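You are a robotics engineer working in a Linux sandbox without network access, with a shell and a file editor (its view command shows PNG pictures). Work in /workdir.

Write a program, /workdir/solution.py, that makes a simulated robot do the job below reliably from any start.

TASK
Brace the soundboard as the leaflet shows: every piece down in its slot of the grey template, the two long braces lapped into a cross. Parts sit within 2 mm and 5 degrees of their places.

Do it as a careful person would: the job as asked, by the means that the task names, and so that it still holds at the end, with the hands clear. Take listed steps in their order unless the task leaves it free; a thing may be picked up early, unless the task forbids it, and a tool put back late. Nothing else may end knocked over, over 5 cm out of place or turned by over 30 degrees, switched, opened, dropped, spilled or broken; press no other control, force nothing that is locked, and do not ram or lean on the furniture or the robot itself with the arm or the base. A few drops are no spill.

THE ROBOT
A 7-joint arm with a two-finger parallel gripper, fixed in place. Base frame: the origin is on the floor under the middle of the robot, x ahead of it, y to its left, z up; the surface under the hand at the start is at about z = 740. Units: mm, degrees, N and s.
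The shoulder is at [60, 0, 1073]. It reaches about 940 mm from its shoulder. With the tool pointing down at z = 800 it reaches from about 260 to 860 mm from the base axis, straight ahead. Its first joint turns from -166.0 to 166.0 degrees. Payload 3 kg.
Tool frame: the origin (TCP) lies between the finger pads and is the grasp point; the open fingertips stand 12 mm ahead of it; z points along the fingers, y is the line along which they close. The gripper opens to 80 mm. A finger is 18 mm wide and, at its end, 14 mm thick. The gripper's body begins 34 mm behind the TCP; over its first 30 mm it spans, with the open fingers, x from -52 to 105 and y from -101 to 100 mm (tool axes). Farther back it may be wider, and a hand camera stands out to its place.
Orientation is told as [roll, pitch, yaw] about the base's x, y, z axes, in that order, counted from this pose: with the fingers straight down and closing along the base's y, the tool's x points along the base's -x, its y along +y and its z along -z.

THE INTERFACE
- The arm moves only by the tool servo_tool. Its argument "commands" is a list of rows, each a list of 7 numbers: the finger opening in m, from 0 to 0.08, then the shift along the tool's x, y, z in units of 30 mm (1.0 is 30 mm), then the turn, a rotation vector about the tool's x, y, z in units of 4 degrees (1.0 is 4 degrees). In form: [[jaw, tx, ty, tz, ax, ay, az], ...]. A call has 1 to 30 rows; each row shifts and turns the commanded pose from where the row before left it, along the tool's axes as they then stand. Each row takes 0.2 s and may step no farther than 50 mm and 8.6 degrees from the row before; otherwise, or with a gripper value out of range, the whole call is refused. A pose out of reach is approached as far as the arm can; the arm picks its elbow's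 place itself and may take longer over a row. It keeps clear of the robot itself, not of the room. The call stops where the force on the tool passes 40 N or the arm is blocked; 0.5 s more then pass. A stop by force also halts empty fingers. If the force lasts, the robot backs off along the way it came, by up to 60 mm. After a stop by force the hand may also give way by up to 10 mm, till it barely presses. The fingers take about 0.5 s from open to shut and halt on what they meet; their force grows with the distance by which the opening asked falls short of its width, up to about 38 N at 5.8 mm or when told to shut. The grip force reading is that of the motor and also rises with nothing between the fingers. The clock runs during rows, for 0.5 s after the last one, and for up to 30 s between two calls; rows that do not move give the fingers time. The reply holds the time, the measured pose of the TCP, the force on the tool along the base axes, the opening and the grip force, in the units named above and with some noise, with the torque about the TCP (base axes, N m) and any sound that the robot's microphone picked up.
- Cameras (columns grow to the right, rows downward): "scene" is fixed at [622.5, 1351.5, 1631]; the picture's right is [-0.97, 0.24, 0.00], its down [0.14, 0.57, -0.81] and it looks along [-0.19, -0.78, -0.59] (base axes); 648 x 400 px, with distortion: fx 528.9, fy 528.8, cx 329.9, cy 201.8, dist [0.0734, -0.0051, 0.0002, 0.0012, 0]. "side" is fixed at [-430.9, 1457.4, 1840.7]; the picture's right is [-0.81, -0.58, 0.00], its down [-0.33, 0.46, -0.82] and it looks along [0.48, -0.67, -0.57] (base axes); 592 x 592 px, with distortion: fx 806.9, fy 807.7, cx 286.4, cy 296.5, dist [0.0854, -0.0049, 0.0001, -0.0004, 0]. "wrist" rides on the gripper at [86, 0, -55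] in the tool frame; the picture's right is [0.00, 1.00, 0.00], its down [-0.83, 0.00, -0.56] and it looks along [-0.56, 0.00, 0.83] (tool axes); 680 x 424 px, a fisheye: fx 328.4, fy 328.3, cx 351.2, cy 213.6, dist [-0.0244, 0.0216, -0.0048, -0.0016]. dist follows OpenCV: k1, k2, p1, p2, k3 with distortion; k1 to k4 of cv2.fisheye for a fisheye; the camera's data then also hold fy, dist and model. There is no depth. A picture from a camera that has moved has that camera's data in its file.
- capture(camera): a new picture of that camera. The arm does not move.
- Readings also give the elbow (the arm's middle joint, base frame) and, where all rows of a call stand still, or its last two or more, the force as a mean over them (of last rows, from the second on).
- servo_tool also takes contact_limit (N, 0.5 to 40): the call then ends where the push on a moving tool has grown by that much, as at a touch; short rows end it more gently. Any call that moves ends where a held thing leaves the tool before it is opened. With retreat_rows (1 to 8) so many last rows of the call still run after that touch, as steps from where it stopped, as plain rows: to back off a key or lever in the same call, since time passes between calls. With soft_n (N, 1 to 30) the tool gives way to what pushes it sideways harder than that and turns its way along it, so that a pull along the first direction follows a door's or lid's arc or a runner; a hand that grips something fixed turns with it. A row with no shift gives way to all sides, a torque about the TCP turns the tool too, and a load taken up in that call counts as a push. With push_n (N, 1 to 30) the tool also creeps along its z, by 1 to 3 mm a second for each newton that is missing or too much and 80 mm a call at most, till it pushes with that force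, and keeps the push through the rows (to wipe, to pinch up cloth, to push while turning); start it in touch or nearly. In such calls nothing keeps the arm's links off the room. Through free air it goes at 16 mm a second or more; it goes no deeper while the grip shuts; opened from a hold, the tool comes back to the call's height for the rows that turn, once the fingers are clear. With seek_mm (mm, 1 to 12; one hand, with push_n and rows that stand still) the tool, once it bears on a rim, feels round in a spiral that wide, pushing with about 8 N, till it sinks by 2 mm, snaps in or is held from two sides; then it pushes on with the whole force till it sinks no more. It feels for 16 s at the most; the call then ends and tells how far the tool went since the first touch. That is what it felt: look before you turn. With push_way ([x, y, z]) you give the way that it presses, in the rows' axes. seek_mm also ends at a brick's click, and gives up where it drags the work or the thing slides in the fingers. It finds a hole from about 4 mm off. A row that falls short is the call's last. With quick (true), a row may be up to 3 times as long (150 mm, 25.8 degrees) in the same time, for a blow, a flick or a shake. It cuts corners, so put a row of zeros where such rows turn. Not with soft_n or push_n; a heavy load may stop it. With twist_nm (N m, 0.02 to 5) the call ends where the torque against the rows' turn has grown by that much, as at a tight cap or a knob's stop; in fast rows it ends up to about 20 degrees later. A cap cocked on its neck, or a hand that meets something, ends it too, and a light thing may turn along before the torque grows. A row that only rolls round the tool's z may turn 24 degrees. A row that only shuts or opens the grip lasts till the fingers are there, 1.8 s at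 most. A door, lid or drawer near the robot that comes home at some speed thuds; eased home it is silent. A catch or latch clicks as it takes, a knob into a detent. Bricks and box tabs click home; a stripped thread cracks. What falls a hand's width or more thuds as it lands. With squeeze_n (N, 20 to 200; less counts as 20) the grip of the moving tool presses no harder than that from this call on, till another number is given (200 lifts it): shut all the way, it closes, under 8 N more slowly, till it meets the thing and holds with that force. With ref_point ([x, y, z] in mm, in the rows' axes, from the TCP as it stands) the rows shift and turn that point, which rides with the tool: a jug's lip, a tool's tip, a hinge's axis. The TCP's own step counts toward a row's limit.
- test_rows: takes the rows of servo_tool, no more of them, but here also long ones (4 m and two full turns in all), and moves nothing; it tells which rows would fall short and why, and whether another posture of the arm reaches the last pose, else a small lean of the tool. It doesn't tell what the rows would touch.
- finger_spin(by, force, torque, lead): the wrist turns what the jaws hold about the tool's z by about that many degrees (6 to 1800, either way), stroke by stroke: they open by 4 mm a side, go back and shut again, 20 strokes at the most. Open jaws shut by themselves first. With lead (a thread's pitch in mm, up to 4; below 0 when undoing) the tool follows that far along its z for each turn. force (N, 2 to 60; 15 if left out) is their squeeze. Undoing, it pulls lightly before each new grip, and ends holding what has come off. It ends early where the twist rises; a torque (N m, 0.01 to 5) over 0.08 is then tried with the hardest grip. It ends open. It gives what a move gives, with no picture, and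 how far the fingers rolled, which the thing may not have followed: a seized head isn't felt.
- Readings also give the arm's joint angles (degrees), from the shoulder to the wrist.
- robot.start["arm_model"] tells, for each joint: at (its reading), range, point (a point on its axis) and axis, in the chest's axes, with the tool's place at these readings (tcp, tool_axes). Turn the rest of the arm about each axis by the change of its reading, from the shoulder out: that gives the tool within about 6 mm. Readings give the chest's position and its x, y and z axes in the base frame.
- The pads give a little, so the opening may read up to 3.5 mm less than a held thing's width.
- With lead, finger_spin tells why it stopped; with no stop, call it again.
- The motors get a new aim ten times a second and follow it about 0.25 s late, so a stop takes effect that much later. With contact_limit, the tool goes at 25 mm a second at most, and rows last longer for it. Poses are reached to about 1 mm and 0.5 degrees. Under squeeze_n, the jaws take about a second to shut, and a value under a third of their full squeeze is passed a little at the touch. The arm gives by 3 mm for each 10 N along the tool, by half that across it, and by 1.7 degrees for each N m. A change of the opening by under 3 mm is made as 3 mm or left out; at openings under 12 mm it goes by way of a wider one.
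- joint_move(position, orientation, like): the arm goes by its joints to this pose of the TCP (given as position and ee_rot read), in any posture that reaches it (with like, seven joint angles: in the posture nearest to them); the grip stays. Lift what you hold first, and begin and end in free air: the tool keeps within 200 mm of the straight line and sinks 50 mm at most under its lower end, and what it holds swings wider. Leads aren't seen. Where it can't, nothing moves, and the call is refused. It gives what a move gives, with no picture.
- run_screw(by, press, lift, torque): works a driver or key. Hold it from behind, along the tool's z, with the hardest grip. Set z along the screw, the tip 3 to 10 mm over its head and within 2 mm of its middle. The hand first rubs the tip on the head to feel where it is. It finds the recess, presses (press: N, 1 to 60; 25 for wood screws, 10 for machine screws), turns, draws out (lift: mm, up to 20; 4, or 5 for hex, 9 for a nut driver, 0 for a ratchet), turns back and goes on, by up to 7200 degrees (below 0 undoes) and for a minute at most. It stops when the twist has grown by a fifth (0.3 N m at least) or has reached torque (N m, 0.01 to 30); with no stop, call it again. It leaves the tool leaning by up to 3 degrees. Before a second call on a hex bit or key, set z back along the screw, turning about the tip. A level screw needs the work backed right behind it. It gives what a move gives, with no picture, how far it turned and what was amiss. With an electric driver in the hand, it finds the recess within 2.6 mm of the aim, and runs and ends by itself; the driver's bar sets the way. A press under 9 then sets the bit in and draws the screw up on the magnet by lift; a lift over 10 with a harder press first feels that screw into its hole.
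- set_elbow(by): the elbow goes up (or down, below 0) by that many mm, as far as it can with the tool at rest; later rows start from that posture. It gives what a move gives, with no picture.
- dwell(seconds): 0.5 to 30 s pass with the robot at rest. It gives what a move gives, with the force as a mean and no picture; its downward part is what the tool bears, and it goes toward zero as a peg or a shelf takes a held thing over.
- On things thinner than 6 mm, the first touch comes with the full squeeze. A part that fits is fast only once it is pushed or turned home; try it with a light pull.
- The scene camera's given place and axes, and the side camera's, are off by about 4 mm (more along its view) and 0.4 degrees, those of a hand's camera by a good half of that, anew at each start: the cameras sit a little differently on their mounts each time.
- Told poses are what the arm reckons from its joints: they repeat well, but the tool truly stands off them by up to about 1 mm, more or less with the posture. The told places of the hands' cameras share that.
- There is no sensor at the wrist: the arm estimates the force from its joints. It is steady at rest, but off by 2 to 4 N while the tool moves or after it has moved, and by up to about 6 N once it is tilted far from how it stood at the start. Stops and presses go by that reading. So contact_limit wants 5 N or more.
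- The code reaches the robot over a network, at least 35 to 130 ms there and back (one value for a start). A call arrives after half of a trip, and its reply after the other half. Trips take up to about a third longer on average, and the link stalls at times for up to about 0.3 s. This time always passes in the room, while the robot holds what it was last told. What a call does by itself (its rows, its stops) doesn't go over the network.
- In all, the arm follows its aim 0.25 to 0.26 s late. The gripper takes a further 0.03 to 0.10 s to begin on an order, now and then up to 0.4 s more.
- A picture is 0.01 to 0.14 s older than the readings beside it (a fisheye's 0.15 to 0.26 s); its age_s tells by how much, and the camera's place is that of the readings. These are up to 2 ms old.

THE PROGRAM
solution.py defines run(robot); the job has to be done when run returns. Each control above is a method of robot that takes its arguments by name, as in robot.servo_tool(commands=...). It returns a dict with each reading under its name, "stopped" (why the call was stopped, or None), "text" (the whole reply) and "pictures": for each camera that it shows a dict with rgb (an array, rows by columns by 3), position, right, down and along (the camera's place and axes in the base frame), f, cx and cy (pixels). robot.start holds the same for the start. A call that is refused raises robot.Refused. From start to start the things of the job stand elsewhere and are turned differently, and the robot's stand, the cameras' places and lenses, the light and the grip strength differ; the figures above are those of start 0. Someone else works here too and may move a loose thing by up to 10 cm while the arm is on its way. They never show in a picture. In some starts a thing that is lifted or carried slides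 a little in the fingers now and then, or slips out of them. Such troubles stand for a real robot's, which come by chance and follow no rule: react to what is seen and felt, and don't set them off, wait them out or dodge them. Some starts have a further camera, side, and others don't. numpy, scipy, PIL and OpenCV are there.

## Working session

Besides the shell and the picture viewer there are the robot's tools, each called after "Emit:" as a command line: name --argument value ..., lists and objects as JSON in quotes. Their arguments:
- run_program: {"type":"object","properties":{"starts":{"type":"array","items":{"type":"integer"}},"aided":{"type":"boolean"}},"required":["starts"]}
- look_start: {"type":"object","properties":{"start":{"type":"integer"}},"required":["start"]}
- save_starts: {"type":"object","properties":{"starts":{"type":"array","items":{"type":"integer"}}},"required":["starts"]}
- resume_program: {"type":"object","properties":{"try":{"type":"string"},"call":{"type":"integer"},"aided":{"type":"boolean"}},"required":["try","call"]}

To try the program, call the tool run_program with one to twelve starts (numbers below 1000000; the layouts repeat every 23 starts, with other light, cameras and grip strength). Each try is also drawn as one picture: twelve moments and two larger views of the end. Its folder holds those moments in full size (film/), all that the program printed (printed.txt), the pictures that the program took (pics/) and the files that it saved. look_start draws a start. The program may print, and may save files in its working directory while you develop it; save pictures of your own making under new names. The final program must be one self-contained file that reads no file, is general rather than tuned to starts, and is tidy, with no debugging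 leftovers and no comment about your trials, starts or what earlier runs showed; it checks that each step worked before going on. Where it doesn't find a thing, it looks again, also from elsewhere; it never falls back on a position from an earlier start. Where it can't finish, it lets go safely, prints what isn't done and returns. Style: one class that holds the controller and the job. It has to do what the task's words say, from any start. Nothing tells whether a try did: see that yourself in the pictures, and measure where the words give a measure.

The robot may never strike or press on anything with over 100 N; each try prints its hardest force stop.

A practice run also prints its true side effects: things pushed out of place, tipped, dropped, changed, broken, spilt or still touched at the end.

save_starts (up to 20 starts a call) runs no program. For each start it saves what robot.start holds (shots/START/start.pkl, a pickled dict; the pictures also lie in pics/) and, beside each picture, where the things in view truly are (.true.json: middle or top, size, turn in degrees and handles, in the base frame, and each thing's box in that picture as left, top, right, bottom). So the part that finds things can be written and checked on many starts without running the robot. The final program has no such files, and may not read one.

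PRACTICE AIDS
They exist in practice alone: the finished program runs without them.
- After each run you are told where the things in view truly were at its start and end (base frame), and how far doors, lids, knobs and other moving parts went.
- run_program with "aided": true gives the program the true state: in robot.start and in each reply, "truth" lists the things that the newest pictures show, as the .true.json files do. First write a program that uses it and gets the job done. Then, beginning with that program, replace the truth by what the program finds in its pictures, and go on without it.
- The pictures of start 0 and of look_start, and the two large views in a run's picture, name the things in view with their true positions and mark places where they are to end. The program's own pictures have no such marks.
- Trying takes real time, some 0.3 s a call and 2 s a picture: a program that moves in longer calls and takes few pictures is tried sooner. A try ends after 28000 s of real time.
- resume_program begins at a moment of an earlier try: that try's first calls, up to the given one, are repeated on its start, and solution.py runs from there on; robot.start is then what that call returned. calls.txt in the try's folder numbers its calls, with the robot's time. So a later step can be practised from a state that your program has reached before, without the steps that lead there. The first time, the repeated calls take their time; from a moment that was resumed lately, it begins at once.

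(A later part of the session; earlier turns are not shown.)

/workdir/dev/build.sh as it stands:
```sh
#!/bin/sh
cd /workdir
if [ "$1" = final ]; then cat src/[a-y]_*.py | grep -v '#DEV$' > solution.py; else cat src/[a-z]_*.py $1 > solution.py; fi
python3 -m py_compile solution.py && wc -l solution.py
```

```bash
cd /workdir; cat src/d_where.py src/z_dev.py
```

```text
    # ------------------------------------------------------------ what stands where

    def slot(self, index):
        _, x, y, yaw = STEPS[index]
        return self.board @ shift(x, y, -SLOT_DEPTH) @ turn(z=yaw)

    def empty_slots(self):
        return [index for index in range(len(STEPS)) if index not in self.seated]

    def things(self, without=None):
        return [thing for thing in self.loose + self.clutter + list(self.seated.values()) if thing is not without]

    def overboard(self, pose):
        return cv2.pointPolygonTest(self.bench, tuple(pose[:2, 3]), True) < 15

    def is_bare(self, points):
        return sample(self.bare.cells, (points[None, :, :2] - self.bare.low) / self.bare.step).all()

    def terrain(self, things, margin=0):
        """A function that gives the height of whatever stands at given points."""
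        cell = 1.5
        heights = np.full((1500, 1500), self.table, np.float32)
        solids = [(hull_of(carry(thing.pose, chunk)), margin) for thing in things for chunk in chunks(thing.piece)]
        solids += [(stray, margin) for stray in self.strays if margin > 8]
        solids.append((flat([carry(turn(z=angle), (115, 0, 0)) + SHOULDER for angle in range(0, 360, 20)], 900), 0))
        if self.board is not None:
            parts = [flat(BASE, BASE_TOP), template_outline(5)] + [flat(clamp, CLAMP_TOP) for clamp in clamp_outlines()]
            solids += [(carry(self.board, part), margin) for part in parts]
        if self.leaflet is not None:
            for rise in np.arange(0, 1, 0.04):
                level = np.array([(-222, 139 * rise - 12), (222, 139 * rise - 12), (222, 205), (-222, 205)])
                solids.append((carry(self.leaflet, flat(level, 265 * (rise + 0.04))), 0))
        for shape, grow in sorted(solids, key=lambda solid: solid[0][0, 2]):
            pixels = shape[:, :2] / cell + 750
            paint(heights, pixels, shape[0, 2])
            if grow:
                cv2.polylines(heights, [np.round(pixels * 8).astype(np.int32)], True, shape[0, 2], int(2 * grow / cell), shift=3)
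        return lambda points: heights[tuple(np.clip(np.round(points[..., k] / cell + 750).astype(int), 0, 1499) for k in (1, 0))]

    def known_shapes(self, view, things, slots):
        """The polygons in a view that show these things and slots, the leaflet and the board's pale rims."""
        def seen(pose, polygon):
            return project(view, carry(pose, subdivide(polygon, 8)[0] if len(polygon) < 30 else polygon))

        def band(first, second):
            a, b = (project(view, carry(self.board, ring)) for ring in (first, second))
            return [hull([a[i - 1], a[i], b[i - 1], b[i]]) for i in range(len(a))]

        border = subdivide(flat(BASE), 12)[0]
        shapes = band(border + [0, 0, BASE_TOP], border + [0, 0, MAT_TOP])
        shapes += band(template_outline(-3), template_outline(9) + [0, 0, BASE_TOP])
        shapes += band(sound_hole(), sound_hole() + [0, 0, BASE_TOP])
        shapes += [hull(project(view, carry(self.board, np.vstack([flat(c), flat(c, CLAMP_TOP)])))) for c in clamp_outlines()]
        shapes += [seen(self.slot(index), slot_rim(STEPS[index][0])) for index in slots]
        shapes += [shape for thing in things for shape in outlines(thing.piece, thing.pose, view)]
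        if self.leaflet is not None:
            shapes += [seen(self.leaflet, LEAFLET[face]) for face in ([0, 1, 4, 3], [0, 1, 2], [3, 4, 5])]
        return shapes

    def find_leaflet(self, views):
        """The leaflet's foot is a block of its width that no view shows as mat, with mat before and beside it."""
        step, half, self.leaflet = 5, 52, None
        grid = ground(self.board[:2, 3] - 750, self.board[:2, 3] + 750, self.table, step)
        mat = np.nan_to_num(np.fmax.reduce(seen_from_above(views, 'mat', grid)))
        mat[self.terrain([])(grid) > self.table + 1] = 0.5
        matches = []
        for yaw in range(0, 360, 2):
            pattern = np.zeros((2 * half + 1,) * 2, np.float32)
            for (width, front, back), weight in [((235, -25, 90), 1), ((235, 0, 90), 3), ((210, 0, 90), 0), ((210, 0, 40), -1)]:
                block = [(-width, front, 0), (width, front, 0), (width, back, 0), (-width, back, 0)]
                paint(pattern, carry(turn(z=yaw), block)[:, :2] / step + half, weight)
            score = cv2.filter2D(mat - 0.5, -1, pattern, borderType=cv2.BORDER_CONSTANT) / abs(pattern).sum()
            score *= grid @ turn(z=yaw)[:3, 1] > 400
            cell = np.unravel_index(score.argmax(), score.shape)
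            matches.append((score[cell], shift(*grid[cell]) @ turn(z=yaw)))
        score, pose = max(matches, key=lambda match: match[0])
        note('   leaflet', score, pose[:2, 3], heading(pose))  #DEV
        if score < 0.24:
            raise RuntimeError('the leaflet was not found')
        self.leaflet = pose

    def find_bench(self, views):
        """Notes where the mat lies bare, how far it reaches, and where other things lie on it."""
        step, low = 3.0, self.board[:2, 3] - 750
        grid = ground(low, low + 1500, self.table, step)
        bare = cv2.medianBlur((np.nan_to_num(np.fmax.reduce(seen_from_above(views, 'mat', grid))) > 0.5).astype(np.uint8), 3)
        bare |= self.terrain(self.loose, 7)(grid) > self.terrain([], 7)(grid)
        _, labels, boxes, _ = cv2.connectedComponentsWithStats(cv2.erode(bare, np.ones((3, 3), np.uint8)))
        wide = np.isin(labels, 1 + np.flatnonzero(boxes[1:, 4] > 0.2 * boxes[1:, 4].max()))
        self.bench = hull(np.vstack([grid[wide][:, :2], carry(self.board, flat(BASE))[:, :2]]))
        self.bare = SimpleNamespace(cells=bare, low=low, step=step)
        _, labels, boxes, _ = cv2.connectedComponentsWithStats(1 - bare)
        self.strays = [hull_of(grid[labels == label] + [0, 0, 22]) for label in np.flatnonzero((boxes[:, 4] > 30) & (boxes[:, 4] < 2500))]

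    def lay(self, piece, rest, middle, way, floor):
        """The pose that a piece takes when it is laid there."""
        x = np.arange(-piece.length / 2, piece.length / 2, 2)
        heights = floor(middle + np.outer(x, way))
        slopes = np.linspace(-0.4, 0.4, 81)
        levels = (heights - np.outer(slopes, x)).max(1)
        best = (levels + abs(slopes)).argmin()
        yaw = np.degrees(np.arctan2(way[1], way[0]))
        return shift(*middle, levels[best]) @ turn(z=yaw) @ turn(y=-np.degrees(np.arctan(slopes[best]))) @ rest

    def identify(self, streak, wanted, views, floor, evidence=None):
        """The piece and pose that suit a blob best, with how well the views bear them out."""
        middle, way, length = streak
        views = sorted((view for view in views if shows(view, np.r_[middle, self.table])),
                       key=lambda view: norm(view.pose[:2, 3] - middle))[:4]
        best = SimpleNamespace(score=0.0)
        close = views and norm(views[0].pose[:3, 3] - np.r_[middle, self.table]) < 200
        reaches = (18, 12, 7, 4, 2) if close else (7, 4, 2)
        for piece in wanted:
            spare = (piece.length - length) / 2
            for slide in [0] if -12 < spare < 7 else [-spare, spare] if spare > 0 else []:
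                centre = middle + slide * way
                if evidence and (evidence(centre + np.outer(np.linspace(-0.47, 0.47, 20) * piece.length, way)) < 0.3).mean() > 0.2:
                    continue
                for rest in rests(piece) + [shift(z=PLATE_REST.height) @ rest for rest in rests(piece) if piece is PLATE]:
                    laid = self.lay(piece, rest, centre, way, floor)
                    level = abs(laid[2, 0]) < 0.005
                    pose = fit_piece(piece, laid, views, [9, 9, 0.3, 0.03, 0.03, 6] if level else [9, 9, 3, 5, 3, 6], reaches)
                    score = agreement(piece, pose, views) - 0.08 * (pose[2, 2] < 0.7)
                    if score > best.score:
                        best = SimpleNamespace(piece=piece, pose=pose, score=score, level=laid[2, 3] if level else None, views=[])
        return best

    def missing(self):
        wanted = [step[0] for step in STEPS]
        for thing in self.loose + list(self.seated.values()):
            wanted.pop([piece is thing.piece for piece in wanted].index(True))
        return wanted

    def find_pieces(self, views, middle, reach):
        """Adds to the loose things those missing pieces that the views show within reach of a place."""
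        step, low = 2.0, np.asarray(middle[:2]) - reach
        floor = self.terrain(self.seated.values())
        grid = ground(low, low + 2 * reach, 0, step)
        grid[..., 2] = self.terrain([])(grid)
        for lift, tone in itertools.product((3, 13, 22), ('pale', 'dark')):
            wanted = list({piece.name: piece for piece in self.missing() if piece.tone == tone}.values())
            if not wanted:
                continue
            open_views = [masked(view, self.known_shapes(view, self.things(), range(len(STEPS)))) for view in views]
            carved = np.fmin.reduce(seen_from_above(open_views, tone, grid + [0, 0, lift]))
            found = [self.identify(streak, wanted, open_views, floor, lambda xy: sample(carved, (xy[None] - low) / step))
                     for streak in streaks(carved, grid)]
            for thing in sorted(found, key=lambda thing: -thing.score):
                if thing.score > 0.5 and any(piece is thing.piece for piece in self.missing()):
                    self.loose.append(thing)
                    if thing.piece is PLATE and abs(thing.pose[2, 3] - self.table - PLATE_REST.height) < 2 and not self.clutter:
                        self.clutter.append(SimpleNamespace(piece=PLATE_REST, pose=at_height(thing.pose, self.table)))


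import pickle, time, traceback
class Recorder:
    def __init__(s, robot):
        s.robot, s.start, s.Refused, s.log = robot, robot.start, robot.Refused, []
    def __getattr__(s, name):
        def call(**kw):
            r = getattr(s.robot, name)(**kw)
            q = {k: v for k, v in r.items() if k != 'text'}
            if q.get('pictures'):
                q['pictures'] = {n: dict(p, rgb=None) for n, p in q['pictures'].items()}
            s.log.append((name, kw, q))
            if r['stopped']: note('   stop:', r['stopped'][:90], 'z=%.1f w=%.1f' % (r['position'][2], r['grip_width']), r['force'])
            return r
        return call
NOTES, SNAPS = [], []
def note(*a): NOTES.append('%d ' % len(REC.log) + ' '.join(str(np.round(x, 2)) if isinstance(x, (float, np.ndarray, np.floating)) else str(x) for x in a))
def brief(x):
    if isinstance(x, np.ndarray) and x.shape == (4, 4): return '(%.1f %.1f %.1f %.1f)' % (*x[:3, 3], heading(x))
    if hasattr(x, 'piece'): return x.piece.name + brief(x.pose) + ('%.2f' % x.score if hasattr(x, 'score') else '')
    if isinstance(x, (int, bool, float, np.bool_)) or x is None: return str(x)
    return '.'
def traced(name):
    f = getattr(Job, name)
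    def g(self, *a):
        SNAPS.append((len(REC.log), name, pickle.dumps(([x for x in a if not hasattr(x, 'rgb') and not callable(x)] if name != 'find_pieces' else list(a[1:]), {k: v for k, v in vars(self).items() if k != 'robot'}))))
        try: r = f(self, *a)
        except RuntimeError as e:
            if name in ('attempt', 'get_bearings', 'recover'): note(name, 'TROUBLE', e)
            raise
        if name not in ('attempt',): note(name, *[brief(x) for x in a], '->', brief(r))
        if name == 'find_pieces': note('   missing', [p.name for p in self.missing()])
        return r
    setattr(Job, name, g)
for _n in 'attempt get_bearings recover find_pieces feel_template inspect any_grasp stand_up pick lay_down aim_at_slot insert check'.split(): traced(_n)
def restore(j, run, n, name=None):
    import glob
    KINDS = {k.name: k for k in (PLATE, LOW_CROSS, HIGH_CROSS, LONG_TONE, SHORT_TONE, FINGER, GRAFT, THICK, TAIL, PLATE_REST)}
    snaps = pickle.load(open(glob.glob(f'/workdir/runs/{run}*/log.pkl')[0], 'rb'))[2]
    k, nm, b = [x for x in snaps if x[0] <= n and name in (None, x[1])][-1]; a, st = pickle.loads(b); st.pop("bare", 0) if callable(st.get("bare")) else 0; vars(j).update(st)
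    for t in j.things() + ([j.held] if j.held else []) + [x for x in a if hasattr(x, 'piece')]: t.piece = KINDS[t.piece.name]
    return a
def run(robot):
    global REC
    np.set_printoptions(suppress=True, linewidth=200, precision=2)
    REC = Recorder(robot); j = Job(REC); t = time.process_time()
    try: DEV(j) if 'DEV' in globals() else j.run()
    except Exception: print(traceback.format_exc()[-900:])
    print('calls', len(REC.log), 'cpu %.0f' % (time.process_time() - t), 'seated', len(j.seated))
    pickle.dump((dict(robot.start, pictures=None), REC.log, SNAPS), open('log.pkl', 'wb')); open('trace.txt', 'w').write('\n'.join(NOTES) + '\n')
```

```bash
cd /workdir; cat src/e_work.py
```

```text
    # ------------------------------------------------------------ finding one piece

    def middle(self, thing):
        return carry(thing.pose, [0, 0, thing.piece.height / 2])

    def forget(self, thing):
        self.loose = [other for other in self.loose if other is not thing]

    def open_view(self, view, thing=None, slot=None):
        """The view without all that is known, but for this thing and this slot."""
        return masked(view, self.known_shapes(view, self.things(thing), [i for i in self.empty_slots() if i != slot]))

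    def search(self, place):
        """Looks from several sides at the surroundings of a place for whatever pieces are missing."""
        self.jaw = 80.0
        point, facing = np.r_[place[:2], self.table], heading(self.aim @ DOWN)
        poses = [self.vantage(point, [facing + yaw], 130) for yaw in (0, 90, 180, 270)]
        poses = sorted((pose for pose in poses if pose is not None), key=lambda pose: polar(pose)[3])
        if poses:
            self.find_pieces([self.look(pose) for pose in poses], point, 240)

    def choose(self, index):
        """The loose piece for a step: one that was dropped on the board, else the nearest that stands upright."""
        piece, slot = STEPS[index][0], self.slot(index)
        for offset in (None, 0, 12):
            if offset is not None:
                self.loose = []
                self.find_pieces(self.survey(offset), self.board[:3, 3], 720)
            suitable = [thing for thing in self.loose if thing.piece is piece]
            if suitable:
                return min(suitable, key=lambda thing: norm((thing.pose - slot)[:2, 3]) + 2000 * (self.middle(thing)[2] < self.table + 14))
        raise RuntimeError(f'no {piece.name} was found')

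    def side_view(self, pose, length, past=0):
        self.jaw = 80.0
        vantage = self.vantage(carry(pose, (0, 0, 0)), [heading(pose) + 90, heading(pose) - 90], 42 + length / 9, past)
        if vantage is None:
            raise RuntimeError('a piece lies where the hand cannot look at it')
        return self.look(vantage)

    def inspect(self, thing):
        """Looks at a loose piece from its side to make sure what it is and how it lies."""
        piece, middle = thing.piece, self.middle(thing)
        view = self.open_view(self.side_view(shift(*middle) @ turn(z=heading(thing.pose)), piece.length, 32), thing)
        kinds = [LOW_CROSS, HIGH_CROSS] if piece.length == LOW_CROSS.length else [piece]
        way = thing.pose[:2, 0] / norm(thing.pose[:2, 0])
        found = self.identify((middle[:2], way, piece.length), kinds, [view] + thing.views, self.terrain(self.seated.values()))
        note('   side', brief(found) if found.score else 0)  #DEV
        if found.score < 0.55:
            self.forget(thing)
            self.search(middle)
            raise RuntimeError(f'the {piece.name} was not where it had been seen')
        if found.piece is not piece:
            for other in self.loose:
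                other.piece = piece if other.piece is found.piece else other.piece
        vars(thing).update(vars(found))
        if found.piece is not piece:
            raise RuntimeError('it was the other cross brace')
        return view

    # ------------------------------------------------------------ planning

    def workable(self, tool, jaw, floor, gap):
        return in_reach(tool) and clearance(tool, hand_points(jaw), floor) > gap

    def seat_for(self, index, grip, walls):
        """The piece's pose in its slot that the hand can reach with this grip, if any."""
        seats = [self.slot(index) @ twin for twin in STEPS[index][0].twins]
        seats = [seat for seat in seats if self.workable(shift(z=15) @ seat @ inv(grip), 40, walls, 0)]
        return min(seats, key=lambda seat: self.effort(seat @ inv(grip)), default=None)

    def usual_grasp(self, index, pose, floor, walls):
        """A grasp with which a piece can go straight into its slot, if there is one: the camera looks at its nearer end."""
        piece, grasps = STEPS[index][0], []
        for x, flip in [(x, flip) for x in piece.holds for flip in ([0, 180] if x == 0 else [180 * (x > 0)])]:
            grip = inv(shift(x, 0, piece.tips + 12) @ turn(z=flip) @ DOWN)
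            tool, seat = pose @ inv(grip), self.seat_for(index, grip, walls)
            if seat is not None and pose[2, 2] > 0.99 and self.workable(tool, piece.width + 7, floor, 0.3):
                cost = self.effort(tool) + 10 * strain(seat @ inv(grip)) + self.chance(200)
                grasps.append(SimpleNamespace(tool=tool, axis=1, opening=piece.width + 7, cost=cost))
        return min(grasps, key=lambda grasp: grasp.cost, default=None)

    def holds(self, thing):
        """Frames on top of a piece, however it lies, with y along an axis across which the jaws can span it."""
        piece, rotation = thing.piece, thing.pose[:3, :3]
        up = abs(rotation[2]).argmax()
        for axis in {0, 1, 2} - {up}:
            along = 3 - up - axis
            frame = np.eye(4)
            frame[:3, 1], frame[:3, 2] = np.eye(3)[axis], np.eye(3)[up] * np.sign(rotation[2, up])
            frame[:3, 0] = np.cross(frame[:3, 1], frame[:3, 2])
            points = carry(inv(frame), piece.points)
            middle, half = (points[:, 0].max() + points[:, 0].min()) / 2, np.ptp(points[:, 0]) / 2
            places = np.arange(0, 7 if along else 46 if piece is PLATE else half - 4, 5)
            for x in np.r_[places, -places[1:]]:
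                near = points[abs(points[:, 0] - middle - x) < 8]
                (_, left, bottom), (_, right, top) = near.min(0), near.max(0)
                if right - left < 65:
                    spot = thing.pose @ frame @ shift(middle + x, (left + right) / 2, top - 2)
                    yield SimpleNamespace(frame=spot, axis=axis, span=right - left, height=top - bottom, cost=abs(x) / 8 + 8 * (axis == 0))

    def any_grasp(self, thing, floor):
        """The least awkward grasp that gets hold of a piece where the usual ones do not."""
        leans = [(turn(z=flip) @ turn(roll, pitch), 1.2 * abs(roll) + 0.4 * abs(pitch))
                 for flip in (0, 180) for roll in range(-27, 28, 3) for pitch in range(-40, 41, 5)]
        options = [(hold.cost + cost + self.chance(8), hold, lean) for hold in self.holds(thing) for lean, cost in leans]
        bodies, best = {}, SimpleNamespace(cost=np.inf)
        for cost, hold, lean in sorted(options, key=lambda option: option[0]):
            tool = hold.frame @ lean @ shift(z=12) @ DOWN
            if cost > best.cost or not in_reach(tool, 725):
                continue
            opening = max(round(hold.span) + 5.5, 12.5)
            body = bodies[opening] = bodies[opening] if opening in bodies else hand_points(opening)
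            deepest = hold.height - 2.5 + hold.span / 2 * abs(lean[2, 1])
            tool = tool @ shift(z=min((clearance(tool, body, floor) - 1.2) / -tool[2, 2], deepest))
            faces = between_jaws(thing.piece, inv(tool) @ thing.pose, hold.axis)
            bite = 0 if faces is None else min(12 - face[:, 2].min() for face in faces)
            if bite > 2 and in_reach(tool, 716) and min(clearance(tool @ shift(z=-z), body, floor) for z in (0, 8, 25)) > 0.7:
                cost += 60 / min(bite, hold.height) + max(stretch(tool) - 708, 0) + strain(tool) / 3
                if cost < best.cost:
                    best = SimpleNamespace(tool=tool, axis=hold.axis, opening=opening, cost=cost)
        if best.cost == np.inf:
            raise RuntimeError(f'the {thing.piece.name} lies where the hand cannot take it')
        return best

    def chance(self, size):
        """Noise for a cost once a step has failed, so that it is not tried the same way over and over."""
        return self.dice.uniform(0, size) if self.restless else 0.0

    def parking_place(self, index):
        """A bare place on the mat nearby where the held piece can be laid, stood up and taken with a usual grasp."""
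        piece, now = self.held.piece, self.aim @ self.grip
        rest = nearest_rest(piece, self.held.pose)
        floor, walls, body = self.terrain(self.things(), 6), self.terrain([]), hand_points(self.width + 7)
        half = np.array([piece.length / 2 + 12, piece.width / 2 + 24 + (piece.height / 2 + 8) * (rest[2, 2] < 0.5)])
        room = ground(-half, half + 1, 0, 4).reshape(-1, 3)
        places = ground(now[:2, 3] - 720, now[:2, 3] + 720, self.table, 24).reshape(-1, 3)
        places = [place for place in places if 300 < norm((place - SHOULDER)[:2]) < 720 and self.is_bare(place[None])]
        options = itertools.product(places, range(-180, 180, 15))
        for place, spin in sorted(options, key=lambda o: norm(o[0] - now[:3, 3]) + 1.5 * abs(o[1])):
            pose = shift(*place) @ turn(z=heading(now) + spin)
            points, tool = carry(pose, room), pose @ rest @ inv(self.grip)
            if self.is_bare(points) and floor(points).max() < self.table + 1 and in_reach(tool) and strain(tool) < 15:
                lowest = carry(tool, body)[:, 2].min()
                if clearance(tool, body, floor) > lowest - self.table - 0.5 and self.usual_grasp(index, pose, floor, walls):
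                    return shift(z=max(self.table - lowest, 0)) @ pose @ rest
        raise RuntimeError(f'there is no room to lay the {piece.name} down')

    def hover_pose(self, seat):
        """Where to hold the piece for a look at it and its slot: where the camera sees it against plain template."""
        piece, toe = self.held.piece, np.sign(self.grip[0, 0])
        points = piece.points[carry(self.grip, piece.points)[:, 0] > 5]
        weights = 1 + 8 * (points[:, 0] * toe > piece.length / 2 - 0.5)
        poses = [seat @ shift(toe * x, side * (piece.width + y), 21) for x in (0, 10, 20) for y in (7, 12, 17) for side in (1, -1)]
        local = inv(self.board) @ np.array(poses)
        eyes = np.array([carry(pose @ inv(self.grip), CAMERA) for pose in local])[:, None]
        rays = np.array([carry(pose, points) for pose in local]) - eyes
        scores = bareness(eyes - rays * eyes[..., 2:] / rays[..., 2:]) @ weights / weights.sum()
        return max(zip(poses, scores), key=lambda o: o[1] - 0.03 * norm((o[0] - seat)[:2, 3]) + self.chance(1))[0] @ inv(self.grip)

    # ------------------------------------------------------------ handling

    def sight(self, thing, tool, side_view, floor):
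        """Takes a last look at a piece from behind this tool pose, and gives the pose as it has to be then."""
        piece, grip = thing.piece, inv(tool) @ thing.pose
        self.jaw = 80.0
        back = next((z for z in (38, 50, 65) if clearance(tool @ shift(z=-z), hand_points(80), floor) > 5), 80)
        view = self.open_view(self.look(tool @ shift(z=-back)), thing)
        pose = fit_piece(piece, thing.pose, [view, side_view], [3, 3, 0.3, 0.03, 0.03, 2] if thing.level else [3, 3, 3, 3, 3, 2])
        pose = fit_piece(piece, pose, [view], [0.5, 1, 0.05, 0.02, 0.02, 0.5], (4, 2, 2))
        note('   along', (inv(thing.pose) @ pose)[:3, 3], heading(inv(thing.pose) @ pose), agreement(piece, pose, [view]), 'dz', thing.level and pose[2, 3] - thing.level)  #DEV
        if agreement(piece, pose, [view]) < 0.5:
            thing.views = [view]
            raise RuntimeError(f'the {piece.name} does not lie as it seemed to')
        thing.pose = at_height(pose, 0.3 * pose[2, 3] + 0.7 * thing.level) if thing.level else pose
        return thing.pose @ inv(grip)

    def pick(self, thing, grasp, side_view, floor):
        piece, tool = thing.piece, self.sight(thing, grasp.tool, side_view, floor)
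        self.set_jaw(grasp.opening)
        above = tool @ shift(z=-piece.height - 3)
        self.move(line(self.aim, above, 12))
        self.trim(above, np.zeros(3), (1.2, 0.7, 2))
        if self.send(line(self.aim, self.aim @ inv(above) @ tool, 3), contact_limit=10):
            raise RuntimeError(f'the fingers met something on the way to the {piece.name}')
        self.trim(tool, np.zeros(3), (1.5, 1.0, 0.3 if piece.height < 10 else 0.6))
        self.set_jaw(0)
        grip, width = squeezed(piece, inv(self.at) @ thing.pose, grasp.axis)
        note('   width', self.width, width, 'axis', grasp.axis, polar(self.at))  #DEV
        if abs(self.width - width + 1) > 2.5:
            raise RuntimeError(f'the fingers did not close on the {piece.name}')
        self.forget(thing)
        self.held, self.grip = thing, grip
        self.move(line(self.aim, shift(z=14) @ self.aim, 6))

    def let_go(self):
        """Takes the load off the fingers, opens them a little and draws them away."""
        piece, self.held = self.held.piece, None
        self.send(line(self.aim, at_height(self.aim, self.at[2, 3] + 0.7), 2))
        self.set_jaw(max(self.width + 6, 12.5))
        self.move(line(self.aim, self.aim @ shift(z=-piece.height - 12), 6))

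    def lay_down(self, pose):
        """Lowers the held piece onto this place until it bears."""
        thing, tool = self.held, pose @ inv(self.grip)
        self.travel(shift(z=16) @ tool)
        self.send(line(self.aim, shift(z=-1.5) @ tool, 2) + [shift(z=-1.5) @ tool])
        thing.pose = at_height(pose, self.table + nearest_rest(thing.piece, pose)[2, 3])
        self.let_go()
        self.loose.append(thing)

    def stand_up(self, thing, side_view, floor):
        """Rolls a piece that lies on its side onto its underside. Tells whether there was room for that.

        One fingertip presses on it just inside its underside, draws it up on edge and sinks, so that the edge slides under.
        """
        piece, side = thing.piece, np.sign(thing.pose[2, 1])
        size, jaw = piece.width, piece.height + piece.width + 6
        edge = shift(y=-side * size / 2) @ turn(-90 * side) @ turn(z=90 + 90 * side)     # y runs to its top, z up
        inset = INSET * size
        path = [(inset, size + 3), (inset, size - PRESS), (-OUT * size, 0.95 * size - PRESS), (-(OUT + 0.1) * size, 1.5)]

        def stations(frame, hand):
            return [frame @ shift(0, y + jaw / 2, z + 12) @ hand for y, z in path]

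        places = np.arange(0, piece.length / 2 - 15, 15)
        hands = [shift(x) @ turn(z=flip) @ DOWN for x in np.r_[places, -places[1:]] for flip in (0, 180)]
        hands = [hand for hand in hands if all(self.workable(tool, jaw, floor, 0.5) for tool in stations(thing.pose @ edge, hand))]
        if not hands or abs(thing.pose[2, 1]) < 0.99:
            return False
        hand = min(hands, key=lambda hand: self.effort(thing.pose @ edge @ hand) + 5 * abs(hand[0, 3]) + self.chance(300))
        self.sight(thing, stations(thing.pose @ edge, hand)[1], side_view, floor)
        self.set_jaw(jaw)
        jaw, edge = self.width, thing.pose @ edge
        start = stations(edge, hand)[0]
        self.move(line(self.aim, start, 8))
        self.trim(start, np.array([0, 0, 12]), (2, 0.3, 0.4))
        stages = stations(shift(*(self.aim - start)[:3, 3]) @ edge, hand)
        self.send([pose for a, b in zip(stages, stages[1:]) for pose in line(a, b, STEP * size / 7)])
        note('   rolled', carry(inv(edge) @ self.at, (0, 0, 12)) - [0, jaw / 2, 0], REC.log[-1][2]['force'])  #DEV
        away = self.aim @ inv(hand) @ shift(y=-2) @ hand
        self.move(line(self.aim, away, 1) + line(away, shift(z=piece.height + 12) @ away, 6))
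        thing.pose = edge @ shift(y=0.1 * size) @ turn(z=90 + 90 * side)
        return True

    def aim_at_slot(self, index, seat):
        """Holds the piece beside its slot and measures both in one picture. Gives the seat, or None if the piece slid."""
        piece = self.held.piece
        view = self.look(self.hover_pose(seat))
        held = SimpleNamespace(piece=piece, pose=self.at @ self.grip)
        open_view = self.open_view(view)
        pose = fit_piece(piece, held.pose, [open_view], [4, 1, 2, 0.3, 2, 1], (16, 10, 6, 3, 2))
        toe = np.array([np.sign(self.grip[0, 0]) * piece.length / 2, 0, 3])
        slide = inv(held.pose) @ pose
        note('   in hand', carry(slide, toe) - toe, rotvec(slide), agreement(piece, pose, [open_view]))  #DEV
        if norm(carry(slide, toe) - toe) > 2.8 or norm(rotvec(slide)) > 2.8:
            return None
        held.pose = fit_piece(piece, held.pose, [open_view], [1, 1, 0.05, 0.05, 0.03, 1], (6, 4, 2, 2))
        if agreement(piece, held.pose, [open_view]) < 0.5:
            return None
        self.grip = inv(self.at) @ held.pose
        view = masked(view, [shape for thing in self.things() + [held] for shape in outlines(thing.piece, thing.pose, view)], 3)
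        others = [i for i in self.empty_slots() if i != index]
        board, _ = fit_slots(view, self.board, [index] + others, [1.5, 1.5, 0.3, 0.05, 0.05, 0.4], (8, 5, 3))
        board, share = fit_slots(view, board, [index], [0.3, 0.3, 0.01, 0.01, 0.01, 0.1], (3, 2, 2))
        note('   grip', self.grip[:3, 3], 'slot', (inv(seat) @ board @ inv(self.board) @ seat)[:3, 3], heading(inv(self.board) @ board), share)  #DEV
        if share < 0.3:
            raise RuntimeError(f'the slot of the {piece.name} was not made out')
        return board @ inv(self.board) @ seat

    def insert(self, index, seat):
        """Dips the piece's nearer end into the slot, slides it up to the slot's end and lowers the rest after it.

        The lapped brace has no play lengthwise and goes straight down. Tells whether the piece went in.
        """
        piece = self.held.piece
        lapped = piece is HIGH_CROSS
        toe = np.sign(self.grip[0, 0]) * piece.length / 2
        give = 0 if lapped else np.sign(toe)
        tilt = np.sign(toe) * max(np.degrees(3.5 / piece.length), 1.0 if lapped else 1.3, 4 * (piece is PLATE))
        bottom = max(0, SLOT_DEPTH + 12 - self.grip[2, 3])          # the fingertips may meet the template first
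        above = SLOT_DEPTH + 2 + 3 * lapped
        guide = carry(self.grip, (LAP + (toe - LAP) / 3 if lapped else toe, 0, 0))

        def tool(x, y, z, tilted):
            return seat @ shift(x + toe, y, z) @ turn(y=tilt * tilted) @ shift(-toe) @ inv(self.grip)

        self.move(line(self.aim, tool(0, 0, 21, 0), 8))
        tries = [(0, 0), (0, 0.5), (0, -0.5), (0.7, 0), (-0.7, 0), (0, 0), (0.7, 0.5), (-0.7, -0.5), (0.7, -0.5), (-0.7, 0.5),
                 (0, 1.0), (0, -1.0), (1.4, 0), (-1.4, 0)]
        for x, y in tries:
            start = tool(x - 1.4 * give, y, above, 1)
            self.move(line(self.aim, start, 5))
            self.trim(start, guide, (0.22 if lapped else 0.6, 0.17, 0.7))
            offset = shift(*(self.aim - start)[:3, 3])
            stages = [self.aim] + [offset @ stage for stage in (
                tool(x - 1.4 * give, y, 2, 1), tool(x + 0.9 * give, y, 2, 1), tool(x + 0.9 * give, y, bottom, 0),
                tool(x + 0.3 * give, y, bottom - 1.5, 0))]
            self.send([pose for a, b in zip(stages, stages[1:]) for pose in line(a, b, 1.5)] + stages[-1:], contact_limit=14)
            height = carry(inv(seat) @ self.at, self.grip[:3, 3] * [0, 0, 1])[2]
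            note('   tap', x, y, height - bottom, (inv(seat) @ self.at @ self.grip)[:2, 3], rotvec(inv(seat) @ self.at @ self.grip), REC.log[-1][2]['force'])  #DEV
            if height < bottom + 0.42 * (SLOT_DEPTH - bottom):
                return True
            self.move(line(self.aim, shift(z=above + 2 - height) @ self.aim, 4))
        return False

    def check(self, index):
        """Looks whether a piece lies in its slot with both ends down; one that rides on the rim counts as loose."""
        piece, slot = STEPS[index][0], self.slot(index)
        self.seated.pop(index, None)
        thing = SimpleNamespace(piece=piece, pose=slot, views=[])
        self.loose.append(thing)
        view = self.open_view(self.side_view(slot, piece.length), thing, index)
        rim = slot[2, 3] + min(SLOT_DEPTH, piece.height - 1)
        starts = [slot @ shift(z=(a + b) / 2) @ turn(y=np.degrees((a - b) / piece.length)) for a in (0, SLOT_DEPTH) for b in (0, SLOT_DEPTH)]
        poses = [fit_piece(piece, start, [view], [1.5, 0.5, 1, 0.2, 60 / piece.length, 0.3], (5, 3, 2), rim) for start in starts]
        thing.pose = max(poses, key=lambda pose: agreement(piece, pose, [view], rim))
        note('   ends', carry(inv(slot) @ thing.pose, rectangle(piece.length, 0))[:2, 2], (inv(slot) @ thing.pose)[:2, 3], agreement(piece, thing.pose, [view], rim))  #DEV
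        if agreement(piece, thing.pose, [view], rim) < 0.5:
            self.forget(thing)
            self.search(slot[:3, 3])
        elif (carry(thing.pose, rectangle(piece.length, 0))[:, 2] - slot[2, 3]).max() < 2.8:
            self.forget(thing)
            self.seated[index] = SimpleNamespace(piece=piece, pose=slot)
        return index in self.seated

    def recover(self, index):
        """Frees the hand after a trouble, and looks for a piece that it lost."""
        lost = self.held if self.width < 3 else None
        if lost:
            place, self.held = (self.at @ self.grip)[:3, 3], None
        if not self.held:
            self.set_jaw(max(self.width + 5, self.jaw, 12.5))
        self.move(line(self.aim, shift(z=30) @ self.aim, 8))
        if lost:
            self.search(place)
            if any(piece is lost.piece for piece in self.missing()) and norm((place - self.slot(index)[:3, 3])[:2]) < 50:
                self.check(index)

    # ------------------------------------------------------------ the steps

    def attempt(self, index):
        """Brings a step's piece one stage nearer to its slot."""
        if self.held:
            self.lay_down(self.parking_place(index))
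        thing = self.choose(index)
        side_view = self.inspect(thing)
        floor, walls = self.terrain(self.things(thing), 1), self.terrain([])
        if abs(thing.pose[2, 1]) > 0.7 and self.stand_up(thing, side_view, floor):
            return
        grasp = self.usual_grasp(index, thing.pose, floor, walls)
        self.pick(thing, grasp or self.any_grasp(thing, floor), side_view, floor)
        seat = self.seat_for(index, self.grip, walls) if grasp else None
        if seat is not None:
            seat = self.aim_at_slot(index, seat)
        if seat is not None and self.insert(index, seat):
            self.let_go()
            self.check(index)

    def seat_piece(self, index):
        trouble, upset = f'the {STEPS[index][0].name} did not go into its slot', False
        for count in range(16):
            self.restless = upset or count > 2
            try:
                if upset:
                    self.recover(index)
                upset = False
                if index not in self.seated:
                    self.attempt(index)
            except RuntimeError as error:
                trouble, upset = error, True
            if index in self.seated:
                return
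        raise RuntimeError(trouble)

    def run(self):
        try:
            self.get_bearings()
            for index in range(len(STEPS)):
                self.seat_piece(index)
        except RuntimeError as error:
            print(f'Not finished: {error}. Not in their slots:', ', '.join(STEPS[i][0].name for i in self.empty_slots()))
        self.move(line(self.aim, shift(z=120) @ self.aim, 30))


def run(robot):
    Job(robot).run()
```

```bash
cd /workdir; cat dev/lib.py dev/tr.sh dev/ed.py dev/exp8.py; ls dev runs
```

```text
import sys,pickle,time,glob,json
exec(''.join(open(f).read() for f in sorted(glob.glob('/workdir/src/[a-y]_*.py'))))
np.set_printoptions(suppress=True, linewidth=200, precision=2)
class Dummy:
    def __init__(s,start): s.start=start
def load(run):
    start,log=pickle.load(open(glob.glob(f'/workdir/runs/{run}/log.pkl')[0],'rb')); j=Job(Dummy(start)); views=[]; truths=[]
    for n,(name,kw,r) in enumerate(log):
        if 'position' in r and 'ee_rot' in r: j.read(r)
        if name=='capture':
            p=dict(r['pictures']['wrist']); p['rgb']=cv2.imdecode(p['rgb'],1); v=as_view(p); v.tool,v.width,v.n,v.truth=j.at,j.width,n+1,r.get('truth'); views.append(j.develop(v))
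    return j,views,log
def dots(im,px,col,k=1):
    for p in px:
        x,y=int(round((p[0]+.5)*k-.5)),int(round((p[1]+.5)*k-.5))
        if 0<=x<im.shape[1] and 0<=y<im.shape[0]: im[y,x]=col
def sheet(ims,n,name='a'):
    ims=list(ims)
    while len(ims)%n: ims.append(0*ims[0])
    cv2.imwrite(f'/workdir/view/{name}.png',np.vstack([np.hstack(ims[i:i+n]) for i in range(0,len(ims),n)])[...,::-1])
def grey(m,lo=-.3,hi=1.3): return np.dstack([np.clip((m-lo)/(hi-lo)*255,0,255).astype(np.uint8)]*3)
RUNS={'009_start2':(452.9,261.7,-45),'009_start0':(405,214,-90),'009_start14':(523,261.7,-45),'009_start8':(505,15.3,-90),'009_start5':(593.5,261.7,-45),'009_start19':(487.7,297,-45)}
def calibrated(run):
    import os
    j,V,log=load(run); f=f'/workdir/dev/cal_{run}.pkl'
    if os.path.exists(f): j.board,j.mount=pickle.load(open(f,'rb'))
    else:
        b=RUNS[run]; j.board=shift(b[0],b[1],760)@turn(z=b[2]); j.learn_colours(V[1]); V=[j.develop(v) for v in V]
        j.fit_board(V[1:2],[9,9,9,3]+[1e-3]*6,(5,4,3,2)); U=V[1:2]+V[11:]
        q=j.fit_board(U,[9,9,9,3,3,3,3,.5,.5,.5],(12,10,8,6,4)); U=V[1:]; q=j.fit_board(U,[9,9,9,3,3,3,3,.5,.5,.5],(4,3,3,2,2)); dz=760-j.board[2,3]
        j.board=shift(z=dz)@j.board; j.mount=inv(U[0].told)@shift(z=dz)@U[0].told@j.mount
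        print(run,q,dz,j.board[:3,3],heading(j.board),j.mount[:3,3],rotvec(j.mount))
        pickle.dump((j.board,j.mount),open(f,'wb'))
    j.develop(V[1]); j.learn_colours(V[1]); V=[j.develop(v) for v in V]
    T={(t['name'],tuple(t['centre'])):t for v in V for t in (v.truth or [])}
    return j,V,[T[k] for k in sorted(T)]
NAMES={'dark bridge plate':'bridge plate','flat neck graft':'neck graft'}
def compare(j,T):
    for th in j.loose:
        c=carry(th.pose,[0,0,th.piece.height/2]); t=min(T,key=lambda t:norm(np.array(t['centre'])-c))
        yaw=t['yaw']-(90 if 'plate' in t['name'] else 0); m=360/len(th.piece.twins)
        print('   %-28s %.2f %s d=%s dyaw=%.1f up=%.2f'%(th.piece.name,th.score,'' if NAMES.get(t['name'],t['name'])==th.piece.name else 'WRONG '+t['name'],c-t['centre'],(heading(th.pose)-yaw+m/2)%m-m/2,th.pose[2,2]))
    print('   missing',[p.name for p in j.missing()])
def note(*a): print(*[np.round(x,2) if isinstance(x,(float,np.ndarray,np.floating)) else x for x in a])
def brief(x): return x.piece.name+str(x.pose[:3,3])+' %.1f %.2f'%(heading(x.pose),x.score)
KINDS={k.name:k for k in (PLATE,LOW_CROSS,HIGH_CROSS,LONG_TONE,SHORT_TONE,FINGER,GRAFT,THICK,TAIL,PLATE_REST)}
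class Run:
    def __init__(s,name):
        s.dir=glob.glob(f'/workdir/runs/{name}*')[0]; s.start,s.log,s.snaps=pickle.load(open(s.dir+'/log.pkl','rb'))
    def job(s,n,name=None):
        """state at the last traced entry at or before call n"""
        k,nm,b=[x for x in s.snaps if x[0]<=n and name in (None,x[1])][-1]; a,st=pickle.loads(b); j=Job(Dummy(s.start)); vars(j).update(st)
        for t in j.things()+([j.held] if j.held else [])+[x for x in a if hasattr(x,'piece')]: t.piece=KINDS[t.piece.name]
        return j,a
    def view(s,j,n):
        r=s.log[n-1][2]; p=dict(r['pictures']['wrist']); p['rgb']=cv2.imread(sorted(glob.glob(s.dir+'/pics/*_wrist.png'))[1+s.shots().index(n)])[...,::-1].copy()
        j.read([x[2] for x in s.log[:n] if 'ee_rot' in x[2]][-1]); v=as_view(p); v.tool,v.width,v.truth=j.at,j.width,r.get('truth'); return j.develop(v)
    def shots(s,a=0,b=1e9): return [i+1 for i,x in enumerate(s.log) if x[0]=='capture' and a<=i+1<=b]
def overlay(v,items,k=2,box=None,dim=True):
    im=v.lens['rgb'].copy()
    if dim: im[v.clear==0]=im[v.clear==0]*.6
    im=cv2.resize(im,None,fx=k,fy=k,interpolation=cv2.INTER_CUBIC)
    for pts,col in items: dots(im,project(v,pts),col,k)
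    return im if box is None else im[box[1]*k:box[3]*k,box[0]*k:box[2]*k]
def layout(i):
    b,T,L=pickle.load(open('/workdir/dev/layouts2.pkl','rb'))[i]; j=Job(Dummy({'position':[400,0,1000],'ee_rot':[0,0,0],'grip_width':80,'joint angles':[0]*7})); j.board=b; j.leaflet=L if i!=12 else b@shift(0,250,-20)
    for t in T:
        nm=NAMES.get(t['name'],t['name'])
        if nm in KINDS: j.loose.append(SimpleNamespace(piece=KINDS[nm],pose=shift(*t['centre'][:2],t['foot_top_z'][0])@turn(z=t['yaw']-90*('plate' in nm))))
    j.clutter=[SimpleNamespace(piece=PLATE_REST,pose=at_height(t.pose,740)) for t in j.loose if t.piece is PLATE]
    return j
#!/bin/sh
sed 's/  */ /g; s/\[ /[/g; s/ \]/]/g; s/top-notched cross brace/X1/g; s/bottom-notched cross brace/X2/g; s/finger brace/F/g; s/stopped in row/row/; s/the force on the tool changed by as much as was asked.*po/touch/' /workdir/runs/$1*/trace.txt | cut -c1-${W:-130}
def ed(name,*pairs):
    import glob
    p=glob.glob(f'/workdir/src/{name}_*.py')[0]; s=open(p).read()
    for a,b in zip(pairs[::2],pairs[1::2]):
        if isinstance(a,tuple):
            i=s.index(a[0]); k=s.index(a[1],i+1); s=s[:i]+b+s[k:]
        else:
            assert s.count(a)==1,(s.count(a),a); s=s.replace(a,b)
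    open(p,'w').write(s)

def knock(j,thing):
    v=j.inspect(thing); p=thing.piece; floor=j.terrain(j.things(thing),3); x=15 if p is LOW_CROSS else 0
    s=max((1,-1),key=lambda s:-floor(carry(thing.pose,ground((-p.length/2,5),(p.length/2,50),0,3).reshape(-1,3)*[1,s,1])).mean())
    E=shift(x,s*p.width/2)@turn(z=90+90*s); jaw=p.width+p.height+12
    hand=min((turn(z=f)@DOWN for f in (0,180)),key=lambda h:j.effort(thing.pose@E@h))
    def sw(a,pr=0): return thing.pose@E@shift(*carry(turn(a),(0,1.8,p.height))+[0,jaw/2,12-pr])@hand
    j.sight(thing,sw(0),v,floor); j.set_jaw(jaw); j.move(line(j.aim,sw(0,-3),8)); j.trim(sw(0,-3),np.zeros(3),(2,.3,.4)); off=shift(*(j.aim-sw(0,-3))[:3,3])
    j.send([off@sw(0,q) for q in (-2,-1,0,1,1.4,1.4)]+[off@sw(a,1.4) for a in range(4,49,4)])
    a=shift(*(thing.pose@E)[:3,1]*-12)@j.aim; j.move(line(j.aim,a,3)+line(a,shift(z=30)@a,8))
    thing.pose=thing.pose@shift(0,s*(p.height)/4,0)@shift(z=p.width/2)@turn(-90*s)@shift(z=-p.height/2)
def DEV(j):
    global INSET,PRESS,OUT,STEP
    restore(j,'016',195); j.read(j.robot.start); j.resync(); j.loose=[]; j.jaw=80.
    j.find_pieces(j.survey(), j.board[:3,3], 720); print([(t.piece.name[:2],int(t.pose[2,2]>.7),float(round(t.score,2))) for t in j.loose])
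    P=[(.25,1.3,.36,1),(.38,1.3,.36,1),(.25,2.3,.36,1),(.25,1.3,.55,1),(.38,2.3,.5,1),(.25,2,.4,2.5)]; res={p:'' for p in P}
    for piece,xy in ((FINGER,(319,719)),(FINGER,(496,-285)),(SHORT_TONE,(0,0)),(FINGER,(401,-245))):
        last=None
        for p in P+[None]:
          try:
            thing=min((t for t in j.loose if t.piece is piece),key=lambda t:norm(t.pose[:2,3]-xy))
            v=j.inspect(thing)
            if last: res[last]+='+' if thing.pose[2,2]>.7 else '-'
            last=None
            if p is None: break
            if thing.pose[2,2]>.7: knock(j,thing); v=j.inspect(thing)
            INSET,PRESS,OUT,STEP=p
            if thing.pose[2,2]<.7 and j.stand_up(thing,v,j.terrain(j.things(thing),1)): last=p
            else: res[p]+='.'
          except RuntimeError as e: print(p,e); last=None
    for p in P: print(p,res[p])
dev:
base.py
build.sh
cal_009_start0.pkl
cal_009_start14.pkl
cal_009_start19.pkl
cal_009_start2.pkl
cal_009_start5.pkl
cal_009_start8.pkl
col.py
col2.py
crop.py
ed.py
exp1.py
exp2.py
exp3.py
exp4.py
exp5.py
exp6.py
exp7.py
exp8.py
geo.pkl
geo.py
layouts.pkl
layouts.py
layouts2.pkl
layouts2.py
leaf.py
lib.py
mech.py
outline.py
prof.py
q.py
show.py
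sweep.py
t1.py
t10.py
t11.py
t12.py
t13.py
t14.py
t15.py
t16.py
t17.py
t18.py
t19.py
t2.py
t20.py
t21.py
t22.py
t23.py
t3.py
t4.py
t5.py
t6.py
t7.py
t8.py
t9.py
tr.sh
truth.py
v.py
v2.py

runs:
003_start4
004_start4
005_start4
006_start4
007_start4
008_start4
009_start0
009_start14
009_start19
009_start2
009_start5
009_start8
010_start8
011_start8
012_start8
013_start0
014_start0
015_start0
016_start0
017_start0
018_start0
019_start0
020_start0
```

```bash
cd /workdir; dev/build.sh
```

```text
1398 solution.py
```

Emit:
run_program --starts '[0,8]' --aided true

```text
start 0: the program ran to its end; ended at 997 s after 439 calls; force stops 0; side effects: none; picture: runs/021_start0/film.png
truly, at the start (base frame, mm): top-notched cross brace middle [398.0, 506.0, 748.0], turned -2.0 degrees; bottom-notched cross brace middle [424.0, -21.0, 748.0], turned -2.0 degrees; thick cross bar middle [503.0, -60.0, 748.0], turned 1.0 degrees; long tone bar middle [413.0, 570.0, 747.0], turned 6.0 degrees; short tone bar middle [259.0, 585.0, 747.0], turned -53.0 degrees; finger brace middle [356.0, 607.0, 746.0], turned -177.0 degrees; finger brace middle [598.0, 509.0, 746.0], turned -43.0 degrees; finger brace middle [319.0, 719.0, 746.0], turned -143.0 degrees; finger brace middle [401.0, -245.0, 746.0], turned 103.0 degrees; finger brace middle [496.0, -285.0, 746.0], turned -173.0 degrees; finger brace middle [500.0, -228.0, 746.0], turned 120.0 degrees; flat neck graft middle [308.0, -133.0, 744.0], turned -151.0 degrees; tail block middle [482.0, 654.0, 755.0], turned -92.0 degrees; dark bridge plate middle [505.0, -145.0, 753.0], turned -110.0 degrees
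truly, at the end (base frame, mm): top-notched cross brace middle [398.0, 506.0, 748.0], turned -2.0 degrees; bottom-notched cross brace middle [424.0, -21.0, 748.0], turned -2.0 degrees; thick cross bar middle [503.0, -60.0, 748.0], turned 1.0 degrees; long tone bar middle [413.0, 570.0, 747.0], turned 6.0 degrees; short tone bar middle [259.0, 585.0, 747.0], turned -53.0 degrees; finger brace middle [356.0, 607.0, 746.0], turned -177.0 degrees; finger brace middle [598.0, 509.0, 746.0], turned -43.0 degrees; finger brace middle [319.0, 719.0, 746.0], turned -143.0 degrees; finger brace middle [401.0, -245.0, 746.0], turned 103.0 degrees; finger brace middle [496.0, -285.0, 746.0], turned -173.0 degrees; finger brace middle [500.0, -228.0, 746.0], turned 120.0 degrees; flat neck graft middle [308.0, -133.0, 744.0], turned -151.0 degrees; tail block middle [482.0, 654.0, 755.0], turned -92.0 degrees; dark bridge plate middle [405.0, 286.0, 757.0], turned -90.0 degrees; paint brush middle [810.0, -230.0, 748.0], turned 70.0 degrees; wooden rest middle [505.0, -145.0, 745.0], turned -20.0 degrees
Not finished: the bridge plate was not where it had been seen. Not in their slots: bridge plate, top-notched cross brace, bottom-notched cross brace, long tone bar, short tone bar, finger brace, finger brace, finger brace, finger brace, finger brace, finger brace, neck graft, thick cross bar, tail block
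calls 439 cpu 98 seated 0

start 8: the program ran to its end; ended at 3732 s after 2107 calls; force stops 48, the hardest at 44 N; side effects: br finger3 is still touched; picture: runs/021_start8/film.png
truly, at the start (base frame, mm): top-notched cross brace middle [682.0, 358.0, 748.0], turned -157.0 degrees; bottom-notched cross brace middle [342.0, -387.0, 748.0], turned -87.0 degrees; thick cross bar middle [514.0, -307.0, 748.0], turned 164.0 degrees; long tone bar middle [396.0, 511.0, 747.0], turned -8.0 degrees; short tone bar middle [756.0, 500.0, 747.0], turned 125.0 degrees; finger brace middle [502.0, 358.0, 746.0], turned 82.0 degrees; finger brace middle [436.0, 435.0, 746.0], turned 118.0 degrees; finger brace middle [349.0, 346.0, 746.0], turned -100.0 degrees; finger brace middle [501.0, -484.0, 746.0], turned 175.0 degrees; finger brace middle [696.0, -412.0, 746.0], turned 54.0 degrees; finger brace middle [419.0, -398.0, 746.0], turned -152.0 degrees; flat neck graft middle [658.0, -232.0, 744.0], turned 165.0 degrees; tail block middle [427.0, 319.0, 755.0], turned -63.0 degrees; dark bridge plate middle [586.0, -400.0, 753.0], turned -75.0 degrees
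truly, at the end (base frame, mm): top-notched cross brace middle [480.0, 40.0, 763.0], turned -45.0 degrees; bottom-notched cross brace middle [530.0, 40.0, 763.0], turned -135.0 degrees; thick cross bar middle [514.0, -307.0, 748.0], turned 164.0 degrees; long tone bar middle [510.0, 140.0, 762.0], turned 14.0 degrees; short tone bar middle [500.0, 178.0, 762.0], turned -166.0 degrees; finger brace middle [579.0, 43.0, 761.0], turned 135.0 degrees; finger brace middle [431.0, 43.0, 761.0], turned 45.0 degrees; finger brace middle [606.0, 72.0, 761.0], turned -45.0 degrees; finger brace middle [559.0, -81.0, 896.0], turned -90.0 degrees; finger brace middle [558.0, -77.0, 761.0], turned 90.0 degrees; finger brace middle [403.0, 71.0, 761.0], turned -135.0 degrees; flat neck graft middle [658.0, -232.0, 744.0], turned 165.0 degrees; tail block middle [427.0, 319.0, 755.0], turned -63.0 degrees; dark bridge plate middle [505.0, 86.0, 757.0], turned -90.0 degrees; bracing leaflet middle [848.0, -74.0, 873.0], turned -90.0 degrees; wooden rest middle [587.0, -402.0, 745.0], turned 16.0 degrees
Not finished: the finger brace slipped out of the fingers. Not in their slots: finger brace, finger brace, neck graft, thick cross bar, tail block
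calls 2107 cpu 38 seated 9
```

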